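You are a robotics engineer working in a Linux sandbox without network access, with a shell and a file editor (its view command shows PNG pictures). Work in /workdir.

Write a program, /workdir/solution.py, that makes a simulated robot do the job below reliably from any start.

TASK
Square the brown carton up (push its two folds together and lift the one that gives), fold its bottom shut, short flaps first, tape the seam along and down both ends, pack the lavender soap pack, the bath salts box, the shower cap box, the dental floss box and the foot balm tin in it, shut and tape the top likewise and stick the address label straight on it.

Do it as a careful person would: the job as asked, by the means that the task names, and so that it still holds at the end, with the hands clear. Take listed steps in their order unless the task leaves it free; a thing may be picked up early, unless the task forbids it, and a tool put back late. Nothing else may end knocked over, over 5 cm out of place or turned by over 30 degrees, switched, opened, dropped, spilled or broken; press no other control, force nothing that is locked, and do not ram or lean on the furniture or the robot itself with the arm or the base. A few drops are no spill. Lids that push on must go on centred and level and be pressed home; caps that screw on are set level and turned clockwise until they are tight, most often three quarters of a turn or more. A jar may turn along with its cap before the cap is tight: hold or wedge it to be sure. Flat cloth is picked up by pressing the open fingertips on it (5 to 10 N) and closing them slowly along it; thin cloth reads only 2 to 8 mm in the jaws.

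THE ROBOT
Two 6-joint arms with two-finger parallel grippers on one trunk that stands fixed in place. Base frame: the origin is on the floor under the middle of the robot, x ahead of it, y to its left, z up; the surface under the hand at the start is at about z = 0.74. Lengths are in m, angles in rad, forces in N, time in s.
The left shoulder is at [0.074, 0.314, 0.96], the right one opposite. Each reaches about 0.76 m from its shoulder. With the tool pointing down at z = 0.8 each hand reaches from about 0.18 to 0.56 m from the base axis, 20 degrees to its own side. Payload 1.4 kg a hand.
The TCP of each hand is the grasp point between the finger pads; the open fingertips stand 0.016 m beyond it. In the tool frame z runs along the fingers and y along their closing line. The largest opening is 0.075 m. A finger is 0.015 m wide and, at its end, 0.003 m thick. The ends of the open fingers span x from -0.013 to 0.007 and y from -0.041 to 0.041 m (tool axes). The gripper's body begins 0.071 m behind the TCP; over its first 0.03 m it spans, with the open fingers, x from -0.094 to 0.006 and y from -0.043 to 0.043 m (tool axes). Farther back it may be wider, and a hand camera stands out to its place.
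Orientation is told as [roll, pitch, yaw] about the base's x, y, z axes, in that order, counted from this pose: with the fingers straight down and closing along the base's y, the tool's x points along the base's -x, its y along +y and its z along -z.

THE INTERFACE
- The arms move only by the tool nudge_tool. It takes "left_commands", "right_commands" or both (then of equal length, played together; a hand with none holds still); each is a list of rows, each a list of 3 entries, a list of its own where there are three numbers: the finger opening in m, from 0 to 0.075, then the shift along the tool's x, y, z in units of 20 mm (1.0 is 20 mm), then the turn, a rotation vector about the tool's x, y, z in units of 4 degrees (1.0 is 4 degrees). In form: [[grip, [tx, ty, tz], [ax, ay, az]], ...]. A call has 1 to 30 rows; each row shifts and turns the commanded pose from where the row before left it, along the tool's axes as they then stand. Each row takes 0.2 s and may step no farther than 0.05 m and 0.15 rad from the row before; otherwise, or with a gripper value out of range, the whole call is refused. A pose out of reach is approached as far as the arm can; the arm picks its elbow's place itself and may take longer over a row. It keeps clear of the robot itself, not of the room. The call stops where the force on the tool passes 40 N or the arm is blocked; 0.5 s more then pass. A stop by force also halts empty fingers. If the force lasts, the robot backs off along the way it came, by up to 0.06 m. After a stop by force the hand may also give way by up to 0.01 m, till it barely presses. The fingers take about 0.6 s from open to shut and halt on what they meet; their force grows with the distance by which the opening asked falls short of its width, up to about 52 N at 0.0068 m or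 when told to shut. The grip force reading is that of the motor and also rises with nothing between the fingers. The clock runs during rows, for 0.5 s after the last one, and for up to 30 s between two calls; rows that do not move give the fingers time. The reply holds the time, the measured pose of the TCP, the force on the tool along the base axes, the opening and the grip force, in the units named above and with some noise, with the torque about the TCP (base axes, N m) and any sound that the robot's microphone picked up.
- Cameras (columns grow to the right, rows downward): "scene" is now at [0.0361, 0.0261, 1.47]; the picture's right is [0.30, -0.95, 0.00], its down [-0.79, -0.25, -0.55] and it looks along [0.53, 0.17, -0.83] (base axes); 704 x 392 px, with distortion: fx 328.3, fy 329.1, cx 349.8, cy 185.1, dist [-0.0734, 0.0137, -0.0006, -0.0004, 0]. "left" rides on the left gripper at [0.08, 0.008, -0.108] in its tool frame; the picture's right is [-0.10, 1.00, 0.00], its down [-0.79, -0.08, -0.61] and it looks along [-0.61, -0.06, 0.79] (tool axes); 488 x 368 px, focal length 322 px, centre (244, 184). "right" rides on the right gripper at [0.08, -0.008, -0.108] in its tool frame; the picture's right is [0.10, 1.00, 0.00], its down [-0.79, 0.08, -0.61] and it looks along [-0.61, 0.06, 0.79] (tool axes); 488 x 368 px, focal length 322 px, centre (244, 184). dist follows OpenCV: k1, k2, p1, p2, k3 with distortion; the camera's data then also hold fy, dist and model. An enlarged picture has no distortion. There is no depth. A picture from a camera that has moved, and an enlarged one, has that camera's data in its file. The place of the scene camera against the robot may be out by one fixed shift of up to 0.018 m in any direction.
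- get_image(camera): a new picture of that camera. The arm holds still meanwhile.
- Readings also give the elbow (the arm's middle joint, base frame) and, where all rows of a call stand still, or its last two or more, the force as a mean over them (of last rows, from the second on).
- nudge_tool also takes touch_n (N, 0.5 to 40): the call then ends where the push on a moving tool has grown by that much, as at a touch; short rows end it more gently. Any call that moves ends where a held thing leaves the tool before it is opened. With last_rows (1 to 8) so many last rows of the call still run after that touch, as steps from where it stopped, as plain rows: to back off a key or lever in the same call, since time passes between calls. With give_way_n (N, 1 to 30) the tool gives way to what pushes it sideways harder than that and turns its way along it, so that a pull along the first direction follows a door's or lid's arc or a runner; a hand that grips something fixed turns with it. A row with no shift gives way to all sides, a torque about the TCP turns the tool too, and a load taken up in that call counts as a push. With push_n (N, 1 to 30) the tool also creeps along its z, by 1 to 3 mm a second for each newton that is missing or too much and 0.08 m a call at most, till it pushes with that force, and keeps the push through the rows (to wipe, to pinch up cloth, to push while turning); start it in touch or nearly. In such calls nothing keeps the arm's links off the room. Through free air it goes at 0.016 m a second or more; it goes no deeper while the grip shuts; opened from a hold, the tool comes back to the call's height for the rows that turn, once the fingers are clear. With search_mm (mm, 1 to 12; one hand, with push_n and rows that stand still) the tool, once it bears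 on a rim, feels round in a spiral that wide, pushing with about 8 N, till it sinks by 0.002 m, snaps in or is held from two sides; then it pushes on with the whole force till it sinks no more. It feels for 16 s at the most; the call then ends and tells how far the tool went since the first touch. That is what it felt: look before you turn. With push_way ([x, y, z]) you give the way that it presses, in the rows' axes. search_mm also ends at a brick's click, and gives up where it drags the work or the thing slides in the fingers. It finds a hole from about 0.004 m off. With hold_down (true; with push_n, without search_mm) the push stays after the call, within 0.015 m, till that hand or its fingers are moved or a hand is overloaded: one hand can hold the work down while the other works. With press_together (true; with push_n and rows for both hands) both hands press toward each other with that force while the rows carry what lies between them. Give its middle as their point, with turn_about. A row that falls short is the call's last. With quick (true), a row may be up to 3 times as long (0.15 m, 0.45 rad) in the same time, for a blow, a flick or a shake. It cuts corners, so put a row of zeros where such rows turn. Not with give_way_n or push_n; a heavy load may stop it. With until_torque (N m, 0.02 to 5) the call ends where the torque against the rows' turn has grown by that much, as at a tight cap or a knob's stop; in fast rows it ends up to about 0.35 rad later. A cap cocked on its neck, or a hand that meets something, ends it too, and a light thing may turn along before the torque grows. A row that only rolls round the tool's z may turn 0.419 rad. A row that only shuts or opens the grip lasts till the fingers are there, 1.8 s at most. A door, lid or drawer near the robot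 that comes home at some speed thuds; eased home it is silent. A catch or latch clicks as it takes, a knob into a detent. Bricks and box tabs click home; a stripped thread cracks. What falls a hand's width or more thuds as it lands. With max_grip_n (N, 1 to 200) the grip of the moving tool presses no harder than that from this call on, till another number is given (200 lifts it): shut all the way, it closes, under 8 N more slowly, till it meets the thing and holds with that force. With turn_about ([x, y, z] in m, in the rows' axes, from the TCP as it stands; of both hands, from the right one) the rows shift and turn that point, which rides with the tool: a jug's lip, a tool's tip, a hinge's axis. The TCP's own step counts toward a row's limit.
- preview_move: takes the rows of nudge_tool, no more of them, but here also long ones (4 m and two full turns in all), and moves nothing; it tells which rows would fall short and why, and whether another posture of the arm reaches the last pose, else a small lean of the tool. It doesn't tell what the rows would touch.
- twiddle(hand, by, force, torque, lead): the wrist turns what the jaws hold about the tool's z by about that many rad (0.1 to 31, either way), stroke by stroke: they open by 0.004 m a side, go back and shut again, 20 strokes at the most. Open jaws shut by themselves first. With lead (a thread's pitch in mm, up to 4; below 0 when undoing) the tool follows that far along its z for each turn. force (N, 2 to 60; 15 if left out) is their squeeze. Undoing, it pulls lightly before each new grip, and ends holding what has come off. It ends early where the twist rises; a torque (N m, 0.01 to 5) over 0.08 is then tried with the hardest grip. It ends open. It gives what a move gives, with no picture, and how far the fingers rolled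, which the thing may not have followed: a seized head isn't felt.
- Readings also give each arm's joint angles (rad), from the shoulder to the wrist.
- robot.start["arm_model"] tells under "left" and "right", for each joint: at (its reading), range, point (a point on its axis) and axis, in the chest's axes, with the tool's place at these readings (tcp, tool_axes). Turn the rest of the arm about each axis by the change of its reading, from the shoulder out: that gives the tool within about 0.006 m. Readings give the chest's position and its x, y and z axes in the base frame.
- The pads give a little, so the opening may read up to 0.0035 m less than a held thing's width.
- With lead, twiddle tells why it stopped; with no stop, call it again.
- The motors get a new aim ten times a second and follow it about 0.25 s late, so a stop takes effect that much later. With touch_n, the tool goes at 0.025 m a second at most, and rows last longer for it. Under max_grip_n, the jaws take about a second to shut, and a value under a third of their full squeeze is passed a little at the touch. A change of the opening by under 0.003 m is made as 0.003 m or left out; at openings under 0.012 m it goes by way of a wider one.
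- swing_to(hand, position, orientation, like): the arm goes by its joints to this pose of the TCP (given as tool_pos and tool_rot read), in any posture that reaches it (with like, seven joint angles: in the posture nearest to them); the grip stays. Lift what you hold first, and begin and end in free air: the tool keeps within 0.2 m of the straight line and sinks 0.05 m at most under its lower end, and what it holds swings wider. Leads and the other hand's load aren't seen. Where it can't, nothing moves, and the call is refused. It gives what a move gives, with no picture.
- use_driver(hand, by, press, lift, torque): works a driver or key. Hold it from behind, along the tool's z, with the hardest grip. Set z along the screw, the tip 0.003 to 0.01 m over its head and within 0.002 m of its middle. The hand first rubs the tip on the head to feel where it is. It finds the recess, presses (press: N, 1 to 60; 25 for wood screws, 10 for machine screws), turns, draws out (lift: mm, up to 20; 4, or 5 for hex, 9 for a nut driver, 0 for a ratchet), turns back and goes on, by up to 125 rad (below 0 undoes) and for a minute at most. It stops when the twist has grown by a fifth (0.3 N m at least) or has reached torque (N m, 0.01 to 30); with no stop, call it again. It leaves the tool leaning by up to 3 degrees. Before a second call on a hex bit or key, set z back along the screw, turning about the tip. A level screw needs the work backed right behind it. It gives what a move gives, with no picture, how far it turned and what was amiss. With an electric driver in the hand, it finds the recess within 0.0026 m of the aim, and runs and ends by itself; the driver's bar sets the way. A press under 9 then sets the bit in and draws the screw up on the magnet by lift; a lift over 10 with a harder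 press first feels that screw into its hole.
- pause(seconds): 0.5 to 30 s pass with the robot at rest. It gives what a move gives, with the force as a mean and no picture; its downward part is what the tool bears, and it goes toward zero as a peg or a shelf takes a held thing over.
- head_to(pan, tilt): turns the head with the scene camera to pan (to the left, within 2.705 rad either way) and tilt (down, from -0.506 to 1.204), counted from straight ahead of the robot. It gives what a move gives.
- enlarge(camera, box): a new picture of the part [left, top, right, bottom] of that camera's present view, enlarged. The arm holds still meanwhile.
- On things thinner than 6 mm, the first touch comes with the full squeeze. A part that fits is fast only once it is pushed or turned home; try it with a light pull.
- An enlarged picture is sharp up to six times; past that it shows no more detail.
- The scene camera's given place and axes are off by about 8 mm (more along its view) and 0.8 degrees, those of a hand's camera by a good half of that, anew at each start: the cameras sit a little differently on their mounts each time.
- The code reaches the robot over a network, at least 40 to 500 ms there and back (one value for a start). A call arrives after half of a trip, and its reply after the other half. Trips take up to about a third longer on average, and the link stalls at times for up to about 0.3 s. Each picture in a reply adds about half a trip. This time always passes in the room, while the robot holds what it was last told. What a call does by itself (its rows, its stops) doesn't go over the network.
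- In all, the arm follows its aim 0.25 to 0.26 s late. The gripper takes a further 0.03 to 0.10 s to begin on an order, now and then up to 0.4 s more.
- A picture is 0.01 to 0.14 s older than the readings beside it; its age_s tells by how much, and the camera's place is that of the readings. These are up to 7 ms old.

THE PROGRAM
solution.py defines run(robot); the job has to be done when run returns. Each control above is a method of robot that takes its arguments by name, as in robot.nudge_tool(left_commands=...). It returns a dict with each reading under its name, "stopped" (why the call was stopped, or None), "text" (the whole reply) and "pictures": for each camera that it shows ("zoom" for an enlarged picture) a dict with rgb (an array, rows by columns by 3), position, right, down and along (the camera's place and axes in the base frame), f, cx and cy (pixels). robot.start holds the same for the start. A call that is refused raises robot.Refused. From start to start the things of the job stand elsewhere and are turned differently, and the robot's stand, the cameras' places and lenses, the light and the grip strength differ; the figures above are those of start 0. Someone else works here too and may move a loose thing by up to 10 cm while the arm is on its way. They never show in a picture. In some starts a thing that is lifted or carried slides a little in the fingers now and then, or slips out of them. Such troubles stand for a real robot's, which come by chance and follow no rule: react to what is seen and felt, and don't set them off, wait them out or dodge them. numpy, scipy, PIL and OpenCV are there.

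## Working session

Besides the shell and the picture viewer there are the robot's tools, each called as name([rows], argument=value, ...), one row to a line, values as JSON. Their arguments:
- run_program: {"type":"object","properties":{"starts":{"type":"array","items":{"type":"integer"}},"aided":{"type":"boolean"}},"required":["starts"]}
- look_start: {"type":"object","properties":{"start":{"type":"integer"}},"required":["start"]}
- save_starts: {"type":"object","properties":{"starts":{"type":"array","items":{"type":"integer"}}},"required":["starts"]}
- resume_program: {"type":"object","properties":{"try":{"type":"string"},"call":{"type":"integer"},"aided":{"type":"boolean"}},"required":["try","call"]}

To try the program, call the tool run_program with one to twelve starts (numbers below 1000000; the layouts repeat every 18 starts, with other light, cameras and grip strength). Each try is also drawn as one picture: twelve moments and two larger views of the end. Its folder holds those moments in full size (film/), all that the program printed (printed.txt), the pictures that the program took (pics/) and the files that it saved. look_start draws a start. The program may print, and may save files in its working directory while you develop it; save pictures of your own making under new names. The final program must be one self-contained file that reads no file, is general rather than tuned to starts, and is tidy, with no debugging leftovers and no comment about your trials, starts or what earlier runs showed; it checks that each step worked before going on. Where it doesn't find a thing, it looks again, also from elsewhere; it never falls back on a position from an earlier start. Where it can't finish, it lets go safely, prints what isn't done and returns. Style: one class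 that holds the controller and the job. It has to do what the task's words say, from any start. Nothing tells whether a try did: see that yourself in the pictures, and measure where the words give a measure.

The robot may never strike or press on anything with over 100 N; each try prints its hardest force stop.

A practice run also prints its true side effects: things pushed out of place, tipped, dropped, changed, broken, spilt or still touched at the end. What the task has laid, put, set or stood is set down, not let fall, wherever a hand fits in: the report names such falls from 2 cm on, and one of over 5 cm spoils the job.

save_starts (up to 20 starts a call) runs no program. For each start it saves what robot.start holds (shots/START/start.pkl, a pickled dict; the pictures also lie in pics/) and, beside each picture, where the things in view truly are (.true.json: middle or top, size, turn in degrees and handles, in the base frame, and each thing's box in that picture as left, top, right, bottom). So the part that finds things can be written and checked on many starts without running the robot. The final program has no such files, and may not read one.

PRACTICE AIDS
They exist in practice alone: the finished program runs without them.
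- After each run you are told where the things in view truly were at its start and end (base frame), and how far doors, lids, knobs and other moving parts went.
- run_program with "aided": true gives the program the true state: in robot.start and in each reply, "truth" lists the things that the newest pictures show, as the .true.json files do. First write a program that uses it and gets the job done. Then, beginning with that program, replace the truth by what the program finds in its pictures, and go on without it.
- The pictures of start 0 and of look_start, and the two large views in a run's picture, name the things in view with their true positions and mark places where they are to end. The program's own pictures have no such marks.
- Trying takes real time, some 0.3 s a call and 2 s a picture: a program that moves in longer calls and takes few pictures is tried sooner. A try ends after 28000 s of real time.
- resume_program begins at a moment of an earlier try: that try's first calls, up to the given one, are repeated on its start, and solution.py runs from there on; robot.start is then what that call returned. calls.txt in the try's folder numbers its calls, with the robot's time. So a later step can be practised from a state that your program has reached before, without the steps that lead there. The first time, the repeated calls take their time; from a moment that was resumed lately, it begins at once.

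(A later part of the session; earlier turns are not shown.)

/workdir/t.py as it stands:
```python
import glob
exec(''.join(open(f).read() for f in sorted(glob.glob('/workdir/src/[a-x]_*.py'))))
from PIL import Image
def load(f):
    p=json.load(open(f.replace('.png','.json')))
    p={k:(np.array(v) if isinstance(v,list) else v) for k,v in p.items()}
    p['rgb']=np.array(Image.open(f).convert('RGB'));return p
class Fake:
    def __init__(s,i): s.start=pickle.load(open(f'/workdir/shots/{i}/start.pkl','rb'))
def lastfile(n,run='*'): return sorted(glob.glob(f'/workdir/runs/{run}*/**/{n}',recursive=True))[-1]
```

run_program(starts=[25], aided=true)

```text
start 25: the program ran to its end; ended at 204 s after 82 calls; force stops 0; side effects: pc carton is still touched; pc carton back is still touched; picture: runs/073_start25/film.png
truly, at the start (base frame, m): brown carton middle [0.426, 0.039, 0.742], turned -92.0 degrees; lavender soap pack middle [0.353, 0.226, 0.754], turned 92.0 degrees; brown carton inside top [0.381, 0.041, 0.818], turned -92.0 degrees; bath salts box middle [0.33, 0.336, 0.759], turned 92.0 degrees; shower cap box middle [0.433, 0.288, 0.751], turned -112.0 degrees; dental floss box middle [0.385, 0.445, 0.75], turned 28.0 degrees; foot balm tin middle [0.248, 0.269, 0.752], turned 164.0 degrees; address label middle [0.635, -0.202, 0.815], turned -69.0 degrees; blue tape gun middle [0.433, -0.408, 0.769], turned -7.0 degrees; brown carton left bottom flap middle [0.342, 0.078, 0.748], turned to 0.0 degrees (shut 90.0, open 0.0); brown carton right bottom flap middle [0.333, -0.142, 0.744], turned to -0.0 degrees (shut 90.0, open 0.0); brown carton right wall middle [0.418, -0.146, 0.744], turned to 2.0 degrees (shut 90.0,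 open 0.0); brown carton front bottom flap middle [0.337, 0.043, 0.742], turned to 0.0 degrees (shut 90.0, open 0.0); brown carton left wall middle [0.427, 0.074, 0.748], turned to 2.0 degrees (shut 90.0, open 0.0); brown carton back bottom flap middle [0.331, -0.107, 0.751], turned to 0.0 degrees (shut 90.0, open 0.0); brown carton back wall middle [0.419, -0.111, 0.751], turned to 178.0 degrees (shut 90.0, open 0.0)
truly, at the end (base frame, m): brown carton middle [0.48, -0.013, 0.866], turned 155.0 degrees; lavender soap pack middle [0.353, 0.226, 0.754], turned 92.0 degrees; brown carton inside top [0.448, -0.082, 0.911], turned 155.0 degrees; bath salts box middle [0.33, 0.336, 0.759], turned 92.0 degrees; shower cap box middle [0.433, 0.288, 0.751], turned -112.0 degrees; dental floss box middle [0.385, 0.445, 0.75], turned 28.0 degrees; foot balm tin middle [0.248, 0.269, 0.752], turned 164.0 degrees; address label middle [0.635, -0.202, 0.815], turned -69.0 degrees; brown carton back wall middle [0.42, -0.154, 0.867], turned to 88.0 degrees (shut 90.0, open 0.0); brown carton back bottom flap middle [0.414, -0.167, 0.953], turned to -21.2 degrees (shut 90.0, open 0.0); brown carton front bottom flap middle [0.48, -0.012, 0.955], turned to -0.6 degrees (shut 90.0, open 0.0); brown carton back top flap middle [0.42, -0.155, 0.778], turned to -0.3 degrees (shut 90.0, open 0.0); brown carton front top flap middle [0.48, -0.013, 0.778], turned to 0.6 degrees (shut 90.0, open 0.0); brown carton left wall middle [0.551, -0.131, 0.867], turned to 92.0 degrees (shut 90.0, open 0.0); brown carton right wall middle [0.348, -0.037, 0.867], turned to 92.0 degrees (shut 90.0, open 0.0); brown carton right bottom flap middle [0.349, -0.036, 0.952], turned to 0.2 degrees (shut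 90.0, open 0.0)
truly, parts that move: brown carton left bottom flap turns from 90 (shut) to 0 (open) degrees: 0 at the start, 0 to 0 on the way, -0 at the end; brown carton right bottom flap turns from 90 (shut) to 0 (open) degrees: -0 at the start, -0 to 0.2 on the way, 0.2 at the end; brown carton right wall turns from 90 (shut) to 0 (open) degrees: 2 at the start, 2 to 135 on the way, 92 at the end; brown carton front bottom flap turns from 90 (shut) to 0 (open) degrees: 0 at the start, -11.1 to 0.1 on the way, -0.6 at the end; brown carton left wall turns from 90 (shut) to 0 (open) degrees: 2 at the start, 2 to 135 on the way, 92 at the end; brown carton back bottom flap turns from 90 (shut) to 0 (open) degrees: 0 at the start, -54.6 to 0.3 on the way, -21.2 at the end; brown carton back wall turns from 90 (shut) to 0 (open) degrees: 178 at the start, 45 to 178 on the way, 88 at the end; brown carton back top flap turns from 90 (shut) to 0 (open) degrees: 0 at the start, -3.3 to 0 on the way, -0.3 at the end
cal [1.   0.92 1.   1.02 0.95 0.97 1.   1.   0.99 0.98 0.99 0.96 1.01] [418, -35, 746] -92.5 {'scene': [-12, 9, 1, 11, 4, -4], 'left': [-11, 7, 0, 26, -8, -27, 2, 0, 12, -5, 7, 8], 'right': [-5, 6, 6, 13, -21, -46, -2, 1, -8, 1, 2, -3]} 4
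! wall [-1, 2, 1] [-4, -13, 45] C[426,39,746]y-92t2
!survey [418, -35, 746] [-92, 2] [0, 0, 0, 0, 0, 0, 0, 0] [99] front [421, 40, 742]
!pinch [-10] [1, 30, 55, 113]
roll l[-446,255,193]F[0,1,0]w75.0 r[67,31,77]F[0,14,-1]w70.2 BBF=-54.6 C[428,37,746]y-94t2 
!survey [417, -37, 746] [-94, 2] [0, 0, -25, 0, 0, 0, 0, 0] [99] front [423, 38, 742]
up l[-441,255,207]F[0,1,0]w75.0 r[64,59,84]F[0,0,0]w75.0 BBF=-26.5 C[428,37,742]y-94t0 
!plan [-49, 75, 378, 2] [1, 1] [4, 32, 25, -142, 68, 51, -30, -51, 14] [24]
shut l[-441,255,207]F[0,1,0]w75.0 r[127,47,71]F[1,1,-1]w2.7 BBF=-51.9 C[430,37,752]y-93t4 
!survey [382, -5, 863] [-143, 2] [0, 0, -46, 0, 0, 0, 0, 0] [86, 93] front [439, 43, 865]
tilt l[23,-16,156]F[0,0,-1]w45.0 r[123,38,80]F[1,1,-1]w2.7 BBF=-48.1 BTF=-3.3 C[445,43,863]y-144t69 
!grip right [-48, -2, 31] [-1, 1]
both l[-2,-6,97]F[-1,0,-2]w2.6 r[123,38,80]F[1,1,0]w2.7 BBF=-48.1 C[444,44,863]y-144t69 LW=3.2 RW=3.2 
139 l[137,-67,92]F[-3,-4,-3]w2.7 r[-6,57,98]F[4,3,2]w2.6 BBF=-25.6 C[434,-9,874]y140t81 FBF=-4.9 LW=135 RW=135 
94 l[77,-91,102]F[1,-1,0]w2.6 r[41,86,102]F[-1,1,3]w2.6 BBF=-16.9 C[473,-18,866]y157t88 FBF=-11.1 LW=93.2 RW=93.2 
!survey [444, -84, 866] [154, 92] [0, 0, -20, 0, 0, 0, 0, 0] [93] front [475, -14, 866]
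stands l[100,-92,135]F[-1,0,-2]w39.6 r[46,111,136]F[0,0,0]w39.6 BBF=-21.2 C[479,-13,866]y155t90 
!survey [444, -84, 866] [154, 92] [0, 0, -20, 0, 0, 0, 0, 0] [94] front [475, -14, 866]
seen l[392,-369,133]F[0,0,-1]w39.6 r[30,386,132]F[0,0,-2]w39.6 BBF=-21.2 C[479,-13,866]y155t90 
up l[0,-85,14]F[-1,-5,0]w49.7 r[-5,81,17]F[0,6,0]w49.7 BBF=-21.2 C[480,-12,866]y155t90
```

```bash
cd /workdir
python3 - <<'EOF'
from t import *
fs=sorted(glob.glob('runs/069_start7/pics/*zoom.png'))
ims=[np.array(Image.open(fs[i]).convert('RGB'))[60:300,150:560] for i in(5,8)]
Image.fromarray(np.hstack([cv2.resize(i,None,fx=1.8,fy=1.8,interpolation=cv2.INTER_CUBIC) for i in ims])).save('v/a.png')
print(len(fs))
EOF
python3 - <<'EOF'
import json,glob
t=json.load(open(glob.glob('/workdir/shots/7/pics/*scene.true.json')[0]))
t=t if isinstance(t,list) else [v for v in t.values() if isinstance(v,list)][0]
for x in t:
    if x['name'] in('brown carton','brown carton back wall','brown carton inside','address label'):print(x)
EOF
```

```text
10
{'name': 'brown carton', 'centre': [0.426, 0.039, 0.742], 'size': [0.22, 0.101, 0.004], 'yaw': -92.0, 'tilt': 0, 'foot_top_z': [0.74, 0.743]}
{'name': 'brown carton inside', 'top': [0.381, 0.041, 0.818], 'size': [0.208, 0.138], 'yaw': -92.0}
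{'name': 'address label', 'centre': [0.635, -0.202, 0.815], 'size': [0.076, 0.114, 0.0], 'yaw': -69.0, 'tilt': 0, 'foot_top_z': [0.814, 0.816], 'box': [514, 132, 547, 170]}
{'name': 'brown carton back wall', 'centre': [0.419, -0.111, 0.751], 'moves': 'turns', 'axis': [-1.0, 0.04, 0.0], 'pivot': [0.415, -0.221, 0.749], 'now': 178.0, 'shut_open': [90.0, 0.0], 'box': [421, 174, 511, 245]}
```

View /workdir/v/a.png

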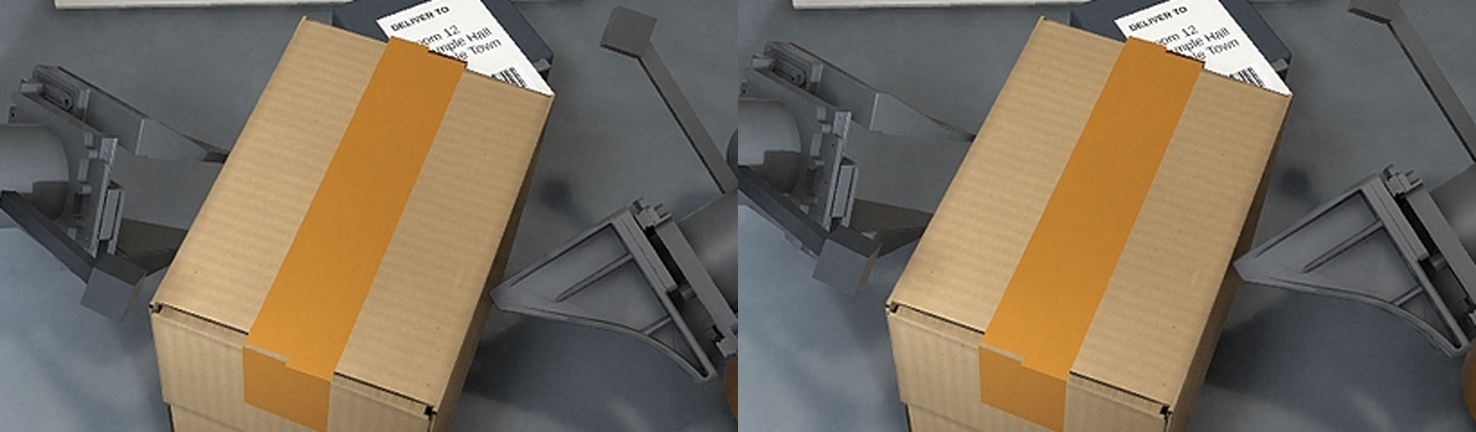

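```bash
cd /workdir && ls && wc -l src/*.py
```

```text
__pycache__
an.py
cal.py
cal2.py
dev.py
dry.py
e.py
e2.py
g.py
lib.py
mk.sh
mont.py
pf.py
pics
plot.py
runs
s1.py
s2.py
s3.py
shots
show.sh
solution.py
src
src_old
start0
t.py
top.py
v
vis.py
  454 src/a_head.py
  248 src/b_motion.py
  172 src/c_vision.py
  162 src/d_square.py
   96 src/e_fold.py
  161 src/e_move.py
  141 src/f_tape.py
   60 src/x_dev.py
 1494 total
```

```bash
cd /workdir && cat src/a_head.py
```

```text
import cv2
import numpy as np
from scipy.optimize import least_squares
from scipy.spatial.transform import Rotation

X, Y, Z = np.eye(3)
DEG = np.pi / 180
TABLE = 0.74
SIDE = {'left': 1, 'right': -1}
HANDS = tuple(SIDE)
OTHER = {'left': 'right', 'right': 'left'}
DOWN = np.diag([-1.0, 1.0, -1.0])

# Arm: link lengths, joint ranges, joint stiffness and the lead that overcomes each joint's friction.
UPPER_ARM, FOREARM, FOREARM_BEND = 0.264, np.hypot(0.245, 0.06), np.arctan2(0.06, 0.245)
WRIST_DROP, WRIST_TO_TCP = 0.074, np.array([0.044, 0.0, 0.1663])
Q_MIN = np.array([-2.583, -1.536, 0.035, -1.536, 0.035, -2.059])
Q_MAX = np.array([3.019, 2.059, 3.054, 1.536, 3.107, 2.059])
STIFFNESS = np.array([80.0, 80.0, 80.0, 10.0, 10.0, 10.0])
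FRICTION_LEAD = np.array([0.005, 0.012, 0.009, 0.010, 0.007, 0.006])
TIP, OPEN = 0.016, 0.075

# Balls (x, y, z, radius) that fill the palm and one finger, in tool axes.
PALM = np.array([(-.044, 0, -.135, .033), (-.044, 0, -.105, .033), (-.075, 0, -.092, .02),
                 (.08, 0, -.114, .02), (.05, 0, -.116, .008), (.02, 0, -.116, .008)]
                + [(x, y, -.072, .015) for x in (-.009, -.032, -.056, -.079) for y in (-.029, .029)])
FINGER = np.array([(x, .011, -.054, .013) for x in (-.009, -.032, -.056, -.079)]
                  + [(-.007, .008, -.033, .01), (-.026, .008, -.033, .01), (-.045, .007, -.033, .009),
                     (-.005, .003, -.014, .007), (-.018, .003, -.014, .007), (-.031, .003, -.016, .007),
                     (-.003, .002, 0, .005), (-.015, .002, 0, .005), (-.003, .001, .012, .004)])
FINGERTIPS = np.r_[35:41, 48:54]


class Trouble(Exception):
    """A step of the job did not work."""


# Geometry. Nearly all of it also works on arrays of points, angles and poses.

def vec(*values):
    return np.stack(np.broadcast_arrays(*values), -1).astype(float)


def unit(v):
    return np.asarray(v, float) / np.linalg.norm(v, axis=-1, keepdims=True)


def from_rotvec(w):
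    return Rotation.from_rotvec(np.reshape(w, (-1, 3))).as_matrix().reshape(np.shape(w) + (3,))


def rotvec(R):
    return Rotation.from_matrix(R.reshape(-1, 3, 3)).as_rotvec().reshape(R.shape[:-1])


def wrap(angle, period=360):
    return (angle + period / 2) % period - period / 2


def pose(p=(0, 0, 0), R=np.eye(3)):
    T = np.zeros(np.broadcast_shapes(np.shape(p)[:-1], R.shape[:-2]) + (4, 4))
    T[..., :3, :3], T[..., :3, 3], T[..., 3, 3] = R, p, 1
    return T


def moved(x, y, z):
    return pose(vec(x, y, z))


def spun(axis, degrees):
    return pose(R=from_rotvec(np.multiply.outer(degrees, axis) * DEG))


def flat_pose(x, y, yaw, z=TABLE):
    return moved(x, y, z) @ spun(Z, yaw)


def place(T):
    return T[..., :3, 3]


def yaw_of(T):
    return np.arctan2(T[..., 1, 0], T[..., 0, 0]) / DEG


def inv(T):
    return np.linalg.inv(T)


def apply(T, points):
    points = np.asarray(points, float)
    return points @ np.swapaxes(T[..., :3, :3], -1, -2) + (place(T) if points.ndim == 1 else place(T)[..., None, :])


def raised(T, height):
    return moved(0, 0, height) @ T


def leaning(azimuth, tilt, spin=0):
    """A tool pose with the fingertips at the origin, leaning from straight down toward an azimuth."""
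    return spun(Z, azimuth) @ spun(-Y, tilt) @ pose(R=DOWN) @ spun(-Z, spin) @ moved(0, 0, -TIP)


def between(start, end, share):
    share = np.asarray(share, float)[..., None]
    w = rotvec((inv(start) @ end)[..., :3, :3])
    return pose(place(start) + share * (place(end) - place(start)), start[..., :3, :3] @ from_rotvec(share * w))


def line(start, end, step=0.02, turn_step=0.1):
    """Poses along the straight way from start to end, without start."""
    change = inv(start) @ end
    count = np.ceil(max(np.linalg.norm(place(change)) / step, np.linalg.norm(rotvec(change[:3, :3])) / turn_step, 1))
    return between(start, end, np.arange(1, count + 1) / count)


def joined(*ways):
    """One way (..., poses, 4, 4) out of several, one after the other."""
    ways = [way[None] if way.ndim == 2 else way for way in ways]
    front = np.broadcast_shapes(*(way.shape[:-3] for way in ways))
    return np.concatenate([np.broadcast_to(way, front + way.shape[-3:]) for way in ways], -3)


def chain(hand, q):
    """Points on the joint axes, the axes, the TCP and the tool axes for joint angles (..., 6)."""
    side, q = SIDE[hand], np.asarray(q, float)
    q0, q1, q2, q3, q4, q5 = (q[..., i, None] for i in range(6))
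    out = np.cos(q0) * X - side * np.sin(q0) * Y
    across = np.cross(Z, out)

    def risen(angle):
        return np.sin(angle) * out + np.cos(angle) * Z

    base = vec(0.06, 0.3 * side, 0.96) + 0 * out
    shoulder = base + 0.02 * out
    elbow = shoulder + UPPER_ARM * risen(q1)
    knuckle = elbow + FOREARM * risen(q1 + q2 - FOREARM_BEND)
    up, ahead = risen(q1 + q2 + q3 - np.pi), risen(q1 + q2 + q3 - np.pi / 2)
    wrist = knuckle - WRIST_DROP * up
    yaw, roll = side * (q4 - np.pi / 2), side * q5
    back = np.cos(yaw) * up - np.sin(yaw) * across
    beside = np.cos(yaw) * across + np.sin(yaw) * up
    R = np.stack([-np.cos(roll) * ahead - np.sin(roll) * beside,
                  np.cos(roll) * beside - np.sin(roll) * ahead, -back], -1)
    points = np.stack([base, shoulder, elbow, knuckle, wrist, wrist], -2)
    axes = np.stack([-side * Z + 0 * out, across, across, across, side * ahead, side * back], -2)
    return points, axes, wrist + R @ WRIST_TO_TCP, R


def forward(hand, q):
    return pose(*chain(hand, q)[2:])


def inverse(hand, T):
    """Joint angles for tool poses (..., 4, 4) and their least margin to a limit (below 0: out of reach)."""
    side, R = SIDE[hand], T[..., :3, :3]
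    d = T[..., :3, 3] - R @ WRIST_TO_TCP - vec(0.06, 0.3 * side, 0.96)
    azimuth = np.arctan2(d[..., 1], d[..., 0])
    out = np.cos(azimuth)[..., None] * X + np.sin(azimuth)[..., None] * Y
    across = np.cross(Z, out)
    back = -R[..., 2]
    pitch = np.arctan2((back * out).sum(-1), back[..., 2])
    yaw = -np.arcsin(np.clip((back * across).sum(-1), -1, 1))
    roll = np.arctan2(-(R[..., 0] * across).sum(-1), (R[..., 1] * across).sum(-1))
    r = np.hypot(d[..., 0], d[..., 1]) - 0.02 + WRIST_DROP * np.sin(pitch)
    z = d[..., 2] + WRIST_DROP * np.cos(pitch)
    cosine = (r * r + z * z - UPPER_ARM ** 2 - FOREARM ** 2) / (2 * UPPER_ARM * FOREARM)
    bend = np.arccos(np.clip(cosine, -1, 1))
    q1 = np.arctan2(r, z) - np.arctan2(FOREARM * np.sin(bend), UPPER_ARM + FOREARM * np.cos(bend))
    q2 = bend + FOREARM_BEND
    wrist = wrap(pitch - q1 - q2 + np.pi, 2 * np.pi)
    q = np.stack([-side * azimuth, q1, q2, wrist, np.pi / 2 + side * yaw, side * roll], -1)
    margin = np.minimum(np.minimum(q - Q_MIN, Q_MAX - q).min(-1), bend - 0.25)
    return q, margin - np.maximum(np.abs(cosine) - 1, 0)


def bend_for(hand, q, push):
    """How far the joints give under a push: a force, then its place on the tool, then a moment."""
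    if push is None:
        return 0
    points, axes, tcp, R = chain(hand, q)
    size = push.shape[-1]
    at = tcp + (R @ (Z * TIP if size == 3 else push[..., 3:6])[..., None])[..., 0]
    torques = (np.cross(axes, at[..., None, :] - points) * push[..., None, :3]).sum(-1)
    return (torques + ((axes * push[..., None, 6:]).sum(-1) if size == 9 else 0)) / STIFFNESS


def arm_balls(hand, q, opening, extra=None):
    """Centres (..., n, 3) and radii of the balls that fill an arm and what it holds."""
    points, axes, tcp, R = chain(hand, q)
    shoulder, elbow, knuckle, wrist = (points[..., i, :] for i in range(1, 5))
    along = unit(knuckle - elbow)
    above = np.cos(FOREARM_BEND) * np.cross(along, axes[..., 2, :]) + np.sin(FOREARM_BEND) * along
    root, ahead = elbow + 0.06 * above, axes[..., 4, :] * SIDE[hand]
    balls = [(shoulder + (elbow - shoulder) * t, .045) for t in (.3, .55, .8, 1)]
    balls += [(root + (knuckle - root) * t, r)
              for t, r in ((.1, .048), (.3, .043), (.5, .04), (.7, .037), (.85, .037), (1, .042))]
    balls += [(wrist + .062 * ahead, .042), (wrist + .05 * ahead + .04 * unit(knuckle - wrist), .04),
              (wrist, .036), (wrist + .03 * ahead, .036)]
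    finger = FINGER + vec(0, opening / 2, 0, 0)
    local = np.vstack([PALM, finger, finger * vec(1, -1, 1, 1)] + ([] if extra is None else [extra]))
    centres = tcp[..., None, :] + local[:, :3] @ np.swapaxes(R, -1, -2)
    return (np.concatenate([np.stack([c for c, _ in balls], -2), centres], -2),
            np.r_[[r for _, r in balls], local[:, 3]])


def ball_gap(centres, radii, others, sizes):
    a, b = centres.astype(np.float32), np.swapaxes(others, -1, -2).astype(np.float32)
    gaps = a @ (-2 * b)
    gaps += np.einsum('...i,...i', a, a)[..., None]
    gaps += np.einsum('...ij,...ij->...j', b, b)[..., None, :] + 1e-6
    np.sqrt(gaps, out=gaps)
    gaps -= (radii[:, None] + sizes).astype(np.float32)
    return gaps.reshape(gaps.shape[:-2] + (-1,)).min(-1)


def block(low, high, T=np.eye(4)):
    """An obstacle: the pose of its middle and its half sizes."""
    low, high = vec(*low), vec(*high)
    return T @ pose((low + high) / 2), (high - low) / 2


def block_distance(obstacle, points):
    T, half = (np.asarray(part, np.float32) for part in obstacle)
    turn = np.swapaxes(T[..., :3, :3], -1, -2)
    local = turn @ np.swapaxes(np.asarray(points, np.float32), -1, -2) - turn @ T[..., :3, 3:]
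    x, y, z = (np.abs(local[..., i, :]) - half[i] for i in range(3))
    outside = np.sqrt(np.maximum(x, 0) ** 2 + np.maximum(y, 0) ** 2 + np.maximum(z, 0) ** 2)
    return outside + np.minimum(np.maximum(np.maximum(x, y), z), 0)


CORNERS = np.array([(x, y, z) for x in (-1, 1) for y in (-1, 1) for z in (-1, 1)], float)

# Carton: inner length and width, card thickness, and for long and short flaps the hinge's distance from the middle.
# Its frame lies in its middle: x along the long walls, z toward the end that is worked on.
# The shear is the angle between the front wall and the left one: 2 degrees when flat, 90 when square.
LENGTH, WIDTH, CARD, FLAP = 0.22, 0.15, 0.0035, 0.076
HINGE, SLOT, FLAT = (0.0503, 0.0461), 0.003, 2.0
OVERBEND = 135.0
TOUCH, FOLD_FORCE, FOLD_OPENING, GRIP_DEPTH = 0.057, 3.7, 0.062, 0.027
FOLDING_RANGES = [(52, 65), (12, 32)] * 2
FRONT, RIGHT, BACK, LEFT = range(4)
UPPER, LOWER = range(2)


def wall_frame(shear, wall):
    """The middle of a wall's inner face: x along the wall, y inward."""
    if wall % 2:
        return spun(Z, 90 * wall - 90) @ moved(LENGTH / 2, 0, 0) @ spun(Z, shear)
    return spun(Z, 90 * wall) @ pose(-WIDTH / 2 * vec(np.cos(shear * DEG), np.sin(shear * DEG), 0))


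def flap_frame(shear, wall, angle, end=UPPER):
    """The middle of a flap's hinge: x along it, z toward the flap's edge. The angle counts inward."""
    return wall_frame(shear, wall) @ spun(Y, 180 * end) @ moved(0, -CARD / 2, HINGE[wall % 2]) @ spun(-X, angle)


def carton_panels(shear, flaps=np.zeros((2, 4))):
    """The four walls, the upper flaps and the lower flaps as blocks."""
    halves = [LENGTH / 2, WIDTH / 2] * 2
    walls = [block((-half - 0.001, -CARD, -HINGE[i % 2]), (half + 0.001, 0, HINGE[i % 2]), wall_frame(shear, i))
             for i, half in enumerate(halves)]
    return walls + [block((SLOT - half, -CARD / 2, 0), (half - SLOT, CARD / 2, FLAP),
                          flap_frame(shear, i, flaps[end][i], end))
                    for end in (UPPER, LOWER) for i, half in enumerate(halves)]


def standing(x, y, yaw, tilt=90.0, lift=0.0):
    """The carton's frame when it stands on its lower flaps, or, while flat, leans at a tilt from the table."""
    height = (HINGE[0] + FLAP) * np.sin(tilt * DEG) + (CARD + WIDTH / 2 * np.sin(FLAT * DEG)) * np.cos(tilt * DEG)
    return flat_pose(x, y, yaw, TABLE + height + lift) @ spun(X, 90 - tilt)


def lying(x, y, yaw):
    return standing(x, y, yaw, 0.0)


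def carton_points(carton, shear):
    """Points spread over the walls and the straight flaps."""
    grid = vec(np.linspace(-0.5, 0.25, 4)[:, None], 0, vec(-0.126, -0.05, 0.05, 0.126)).reshape(-1, 3)
    return np.concatenate([apply(carton @ wall_frame(shear, wall), grid * ((LENGTH, WIDTH)[wall % 2], 0, 1))
                           for wall in range(4)], -2)


def corners_of(blocks):
    return np.concatenate([apply(T, CORNERS * half) for T, half in blocks], -2)


def rim_of(T, half):
    """Points on the edges of a block."""
    steps = np.linspace(-1, 1, 5)
    grid = vec(steps[:, None, None], steps[:, None], steps).reshape(-1, 3)
    return apply(T, grid[(np.abs(grid) == 1).sum(1) > 1] * half)


def seam_of(carton):
    """The middle of the upper seam: x along it, toward the end that lies away from the robot and to its right."""
    return carton @ moved(0, 0, HINGE[0] + CARD / 2) @ spun(Z, 180 * (carton[..., 0, 0] < carton[..., 1, 0]))


def folder(carton, hand, angle, first_tilt, last_tilt, gap=0.0):
    """The short flap on a hand's side at an angle, and the tool with both fingertips on its back."""
    hinge = carton @ spun(Z, 180 * (carton[..., 1, 0] * SIDE[hand] < 0)) @ flap_frame(90.0, RIGHT, 0.0)
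    tilt = first_tilt + (last_tilt - first_tilt) * np.clip((angle - 85) / 60, 0, 1)
    point = place(spun(-X, angle) @ moved(0, -0.008 - gap, TOUCH))
    return hinge @ spun(-X, angle), hinge @ pose(point) @ leaning(90, tilt) @ moved(0.003, 0, 0.006)


def glide(keys, counts):
    """Values that go straight from each key (a list of numbers) to the next, in so many steps."""
    keys = [vec(*key) for key in keys]
    keys = [key[None] if key.ndim == 1 else key for key in keys]
    keys = np.broadcast_arrays(*keys)
    parts = [a + (b - a) * np.arange(1, n + 1)[:, None] / n for a, b, n in zip(keys, keys[1:], counts) if n]
    return np.moveaxis(np.concatenate(parts, -2), -1, 0)


def flap_grip(along, depth, side, skew):
    """The tool in a flap's frame, with the fingertips so deep over its edge. side's sign puts the camera."""
    return moved(along, 0, FLAP - depth) @ leaning(90 + 90 * np.sign(side), skew)


def placed(T, blocks):
    return [(T @ B, half) for B, half in blocks]


# Tape gun, lying on its side: x along the handle toward the head, z up from the table.
ROLL, ROLL_RADIUS = vec(0.036, 0.008, 0.031), 0.054
ROLLER, ROLLER_RADIUS = vec(0.1415, -0.0505, 0.031), 0.012
HANDLE_Y, HANDLE_WIDTH = -0.0178, 0.022
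GUN_BLOCKS = [block((-.1535, -.029, 0), (-.03, -.007, .047)), block((-.018, -.046, 0), (.09, .062, .058)),
              block((.09, -.0625, 0), (.1535, -.015, .058))]
GUN_BALLS = np.array([(x, HANDLE_Y, .029, .02) for x in (-.138, -.11, -.08, -.05)]
                     + [(.036 + .04 * np.cos(a), .008 + .04 * np.sin(a), z, .018)
                        for a in np.arange(10) * np.pi / 5 for z in (.014, .044)]
                     + [(x, y, z, .014) for x, y in ((.1415, -.0505), (.11, -.036)) for z in (.012, .031, .048)])
# The hand takes the gun one way to move it on the table, and the other way round to tape with it.
CARRYING = moved(-0.062, HANDLE_Y, 0.007) @ leaning(0, 20)
TAPING = moved(-0.036, HANDLE_Y, 0.007) @ leaning(0, 15, 180)

# The roller's distance from the carton's middle on an end wall, the tape's length down it, the pitch that cuts.
ROLLED, TAIL, LAST_TAIL, CUTTING = LENGTH / 2 + CARD + ROLLER_RADIUS, 0.05, 0.057, 66.0
# Pitches of the gun and the place where the left hand changes its hold; then the left hand's two holds.
TAPING_RANGES = [(85, 105), (60, 100), (-0.04, 0.05), (25, 90), (15, 38), (15, 38),
                 (-0.08, -0.04), (0, 50), (-0.085, 0.085), (-0.055, 0.055), (-180, 180), (0, 55), (-180, 180)]
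HOLD_DOWN, CLAMP_OPENING = 17.0, 0.05


def gun_balls(grasp):
    return np.column_stack([apply(inv(grasp), GUN_BALLS[:, :3]), GUN_BALLS[:, 3]])


def roller_push(seam, along, upward):
    force = np.multiply(seam[..., :3, 0], along[..., None]) + upward[..., None] * Z
    return np.concatenate(np.broadcast_arrays(force, apply(inv(TAPING), ROLLER)), -1)


def gun_at(seam, x, z, pitch):
    """The gun with its roller's axis at x, z in the seam's plane and its head pitched down."""
    return seam @ moved(x, 0, z) @ spun(Y, pitch) @ spun(X, 90) @ pose(-ROLLER)


def camera_pose(picture):
    axes = Rotation.from_matrix(np.column_stack([picture[k] for k in ('right', 'down', 'along')])).as_matrix()
    return pose(picture['position'], axes)


def project(picture, points):
    """Pixels (0 is the middle of the first one) of points in the base frame."""
    p = apply(inv(picture['pose']), points)
    x, y = (p[..., i] / np.maximum(p[..., 2], 0.01) for i in (0, 1))
    return np.stack([picture['cx'] + picture['f'] * x, picture['cy'] + picture['f'] * y], -1) - 0.5


def rays(picture, pixels):
    d = (np.asarray(pixels, float) + 0.5 - (picture['cx'], picture['cy'])) / picture['f']
    return unit(np.concatenate([d, np.ones_like(d[..., :1])], -1) @ picture['pose'][:3, :3].T)


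def on_level(picture, pixels, z):
    d, eye = rays(picture, pixels), picture['pose'][:3, 3]
    return eye + d * (z - eye[2]) / d[..., 2:]


def sample(image, pixels):
    pixels = np.asarray(pixels, np.float32)
    return cv2.remap(image, pixels[..., 0], pixels[..., 1], cv2.INTER_LINEAR, borderMode=cv2.BORDER_CONSTANT)


def silhouette(picture, blocks, scale=1):
    mask = np.zeros(np.array(picture['rgb'].shape[:2]) * scale, np.uint8)
    for T, half in blocks:
        corners = (project(picture, apply(T, CORNERS * half)) + 0.5) * scale - 0.5
        cv2.fillConvexPoly(mask, cv2.convexHull(np.clip(corners * 8, -1e6, 1e6).astype(np.int32)), 255, shift=3)
    return mask


def outline(picture, blocks, spacing=0.008):
    """Points on the outline of some blocks: the block's number, the point in it, and the outward way in the picture."""
    numbers, points, normals, pixels = [], [], [], []
    for number, (T, half) in enumerate(blocks):
        eye = apply(inv(T), picture['pose'][:3, 3])
        for axis in np.flatnonzero(half > 0.005):
            b, c = (axis + 1) % 3, (axis + 2) % 3
            for sb, sc in ((1, 1), (1, -1), (-1, 1), (-1, -1)):
                if (sb * eye[b] > half[b]) == (sc * eye[c] > half[c]):
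                    continue
                local = np.zeros((int(2 * half[axis] / spacing) + 1, 3))
                local[:, axis] = np.linspace(0.003 - half[axis], half[axis] - 0.003, len(local))
                local[:, b], local[:, c] = sb * half[b], sc * half[c]
                at = project(picture, apply(T, local))
                way = unit(at[-1] - at[0] + 1e-9)
                normal = vec(way[1], -way[0])
                normal *= np.sign(normal @ (at.mean(0) - project(picture, T[:3, 3])))
                numbers += [number] * len(local)
                points += list(local)
                normals += [normal] * len(local)
                pixels += list(at)
    numbers, points, normals, pixels = map(np.array, (numbers, points, normals, pixels))
    beyond = pixels[:, None] + normals[:, None] * vec(1.0, 2.5, 4.5)[:, None]
    keep = sample(silhouette(picture, blocks, 2), beyond * 2 + 0.5).max(1) < 128
    return numbers[keep], points[keep], normals[keep], pixels[keep]


def card_map(rgb):
    """How much each pixel looks like brown card, from 0 to 1."""
    r, g, b = np.moveaxis(cv2.GaussianBlur(rgb, (0, 0), 0.6), -1, 0)
    total = r + g + b + 6
    warmth = (r - b) / total
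    hue = (g - b) / np.maximum(r - b, 1)
    return (np.clip((warmth - 0.05) / 0.07, 0, 1) * np.clip((0.36 - warmth) / 0.05, 0, 1)
            * np.clip((0.33 - np.abs(hue - 0.55)) / 0.1, 0, 1)).astype(np.float32)


def find_edges(picture, pixels, normals, reach):
    """Looks along the normals for the place where card ends. Gives the offsets and which of them count."""
    along = np.arange(-reach - 4, reach + 4.01, 0.5)
    sideways = normals[:, ::-1] * (1, -1)
    grid = pixels[:, None] + normals[:, None] * along[:, None]
    card = sum(sample(picture['card'], grid + k * sideways[:, None]) for k in (-1.5, 0, 1.5)) / 3
    clear = sample(picture['clear'], grid)
    total, hidden = np.cumsum(card, 1), np.cumsum(clear < 0.99, 1)
    score = (2 * total[:, 8:-8] - total[:, :-16] - total[:, 16:]) / 8
    score *= hidden[:, 16:] == hidden[:, :-16]
    best = (score - 0.3 * np.abs(along[8:-8]) / (reach + 2)).argmax(1)
    rows = np.arange(len(best))
    offset = along[8:-8][best] + 0.25
    near = pixels[:, None] + normals[:, None] * (offset[:, None] + np.arange(-3, 3.01, 0.5))[..., None]
    warm = sum(sample(picture['warm'], near + k * sideways[:, None]) for k in (-1.5, 0, 1.5))
    drop = np.maximum(warm[:, :-1] - warm[:, 1:], 0) ** 2
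    offset += drop @ np.arange(-2.75, 3, 0.5) / (drop.sum(1) + 1e-6)
    return offset, score[rows, best] > 0.5
```

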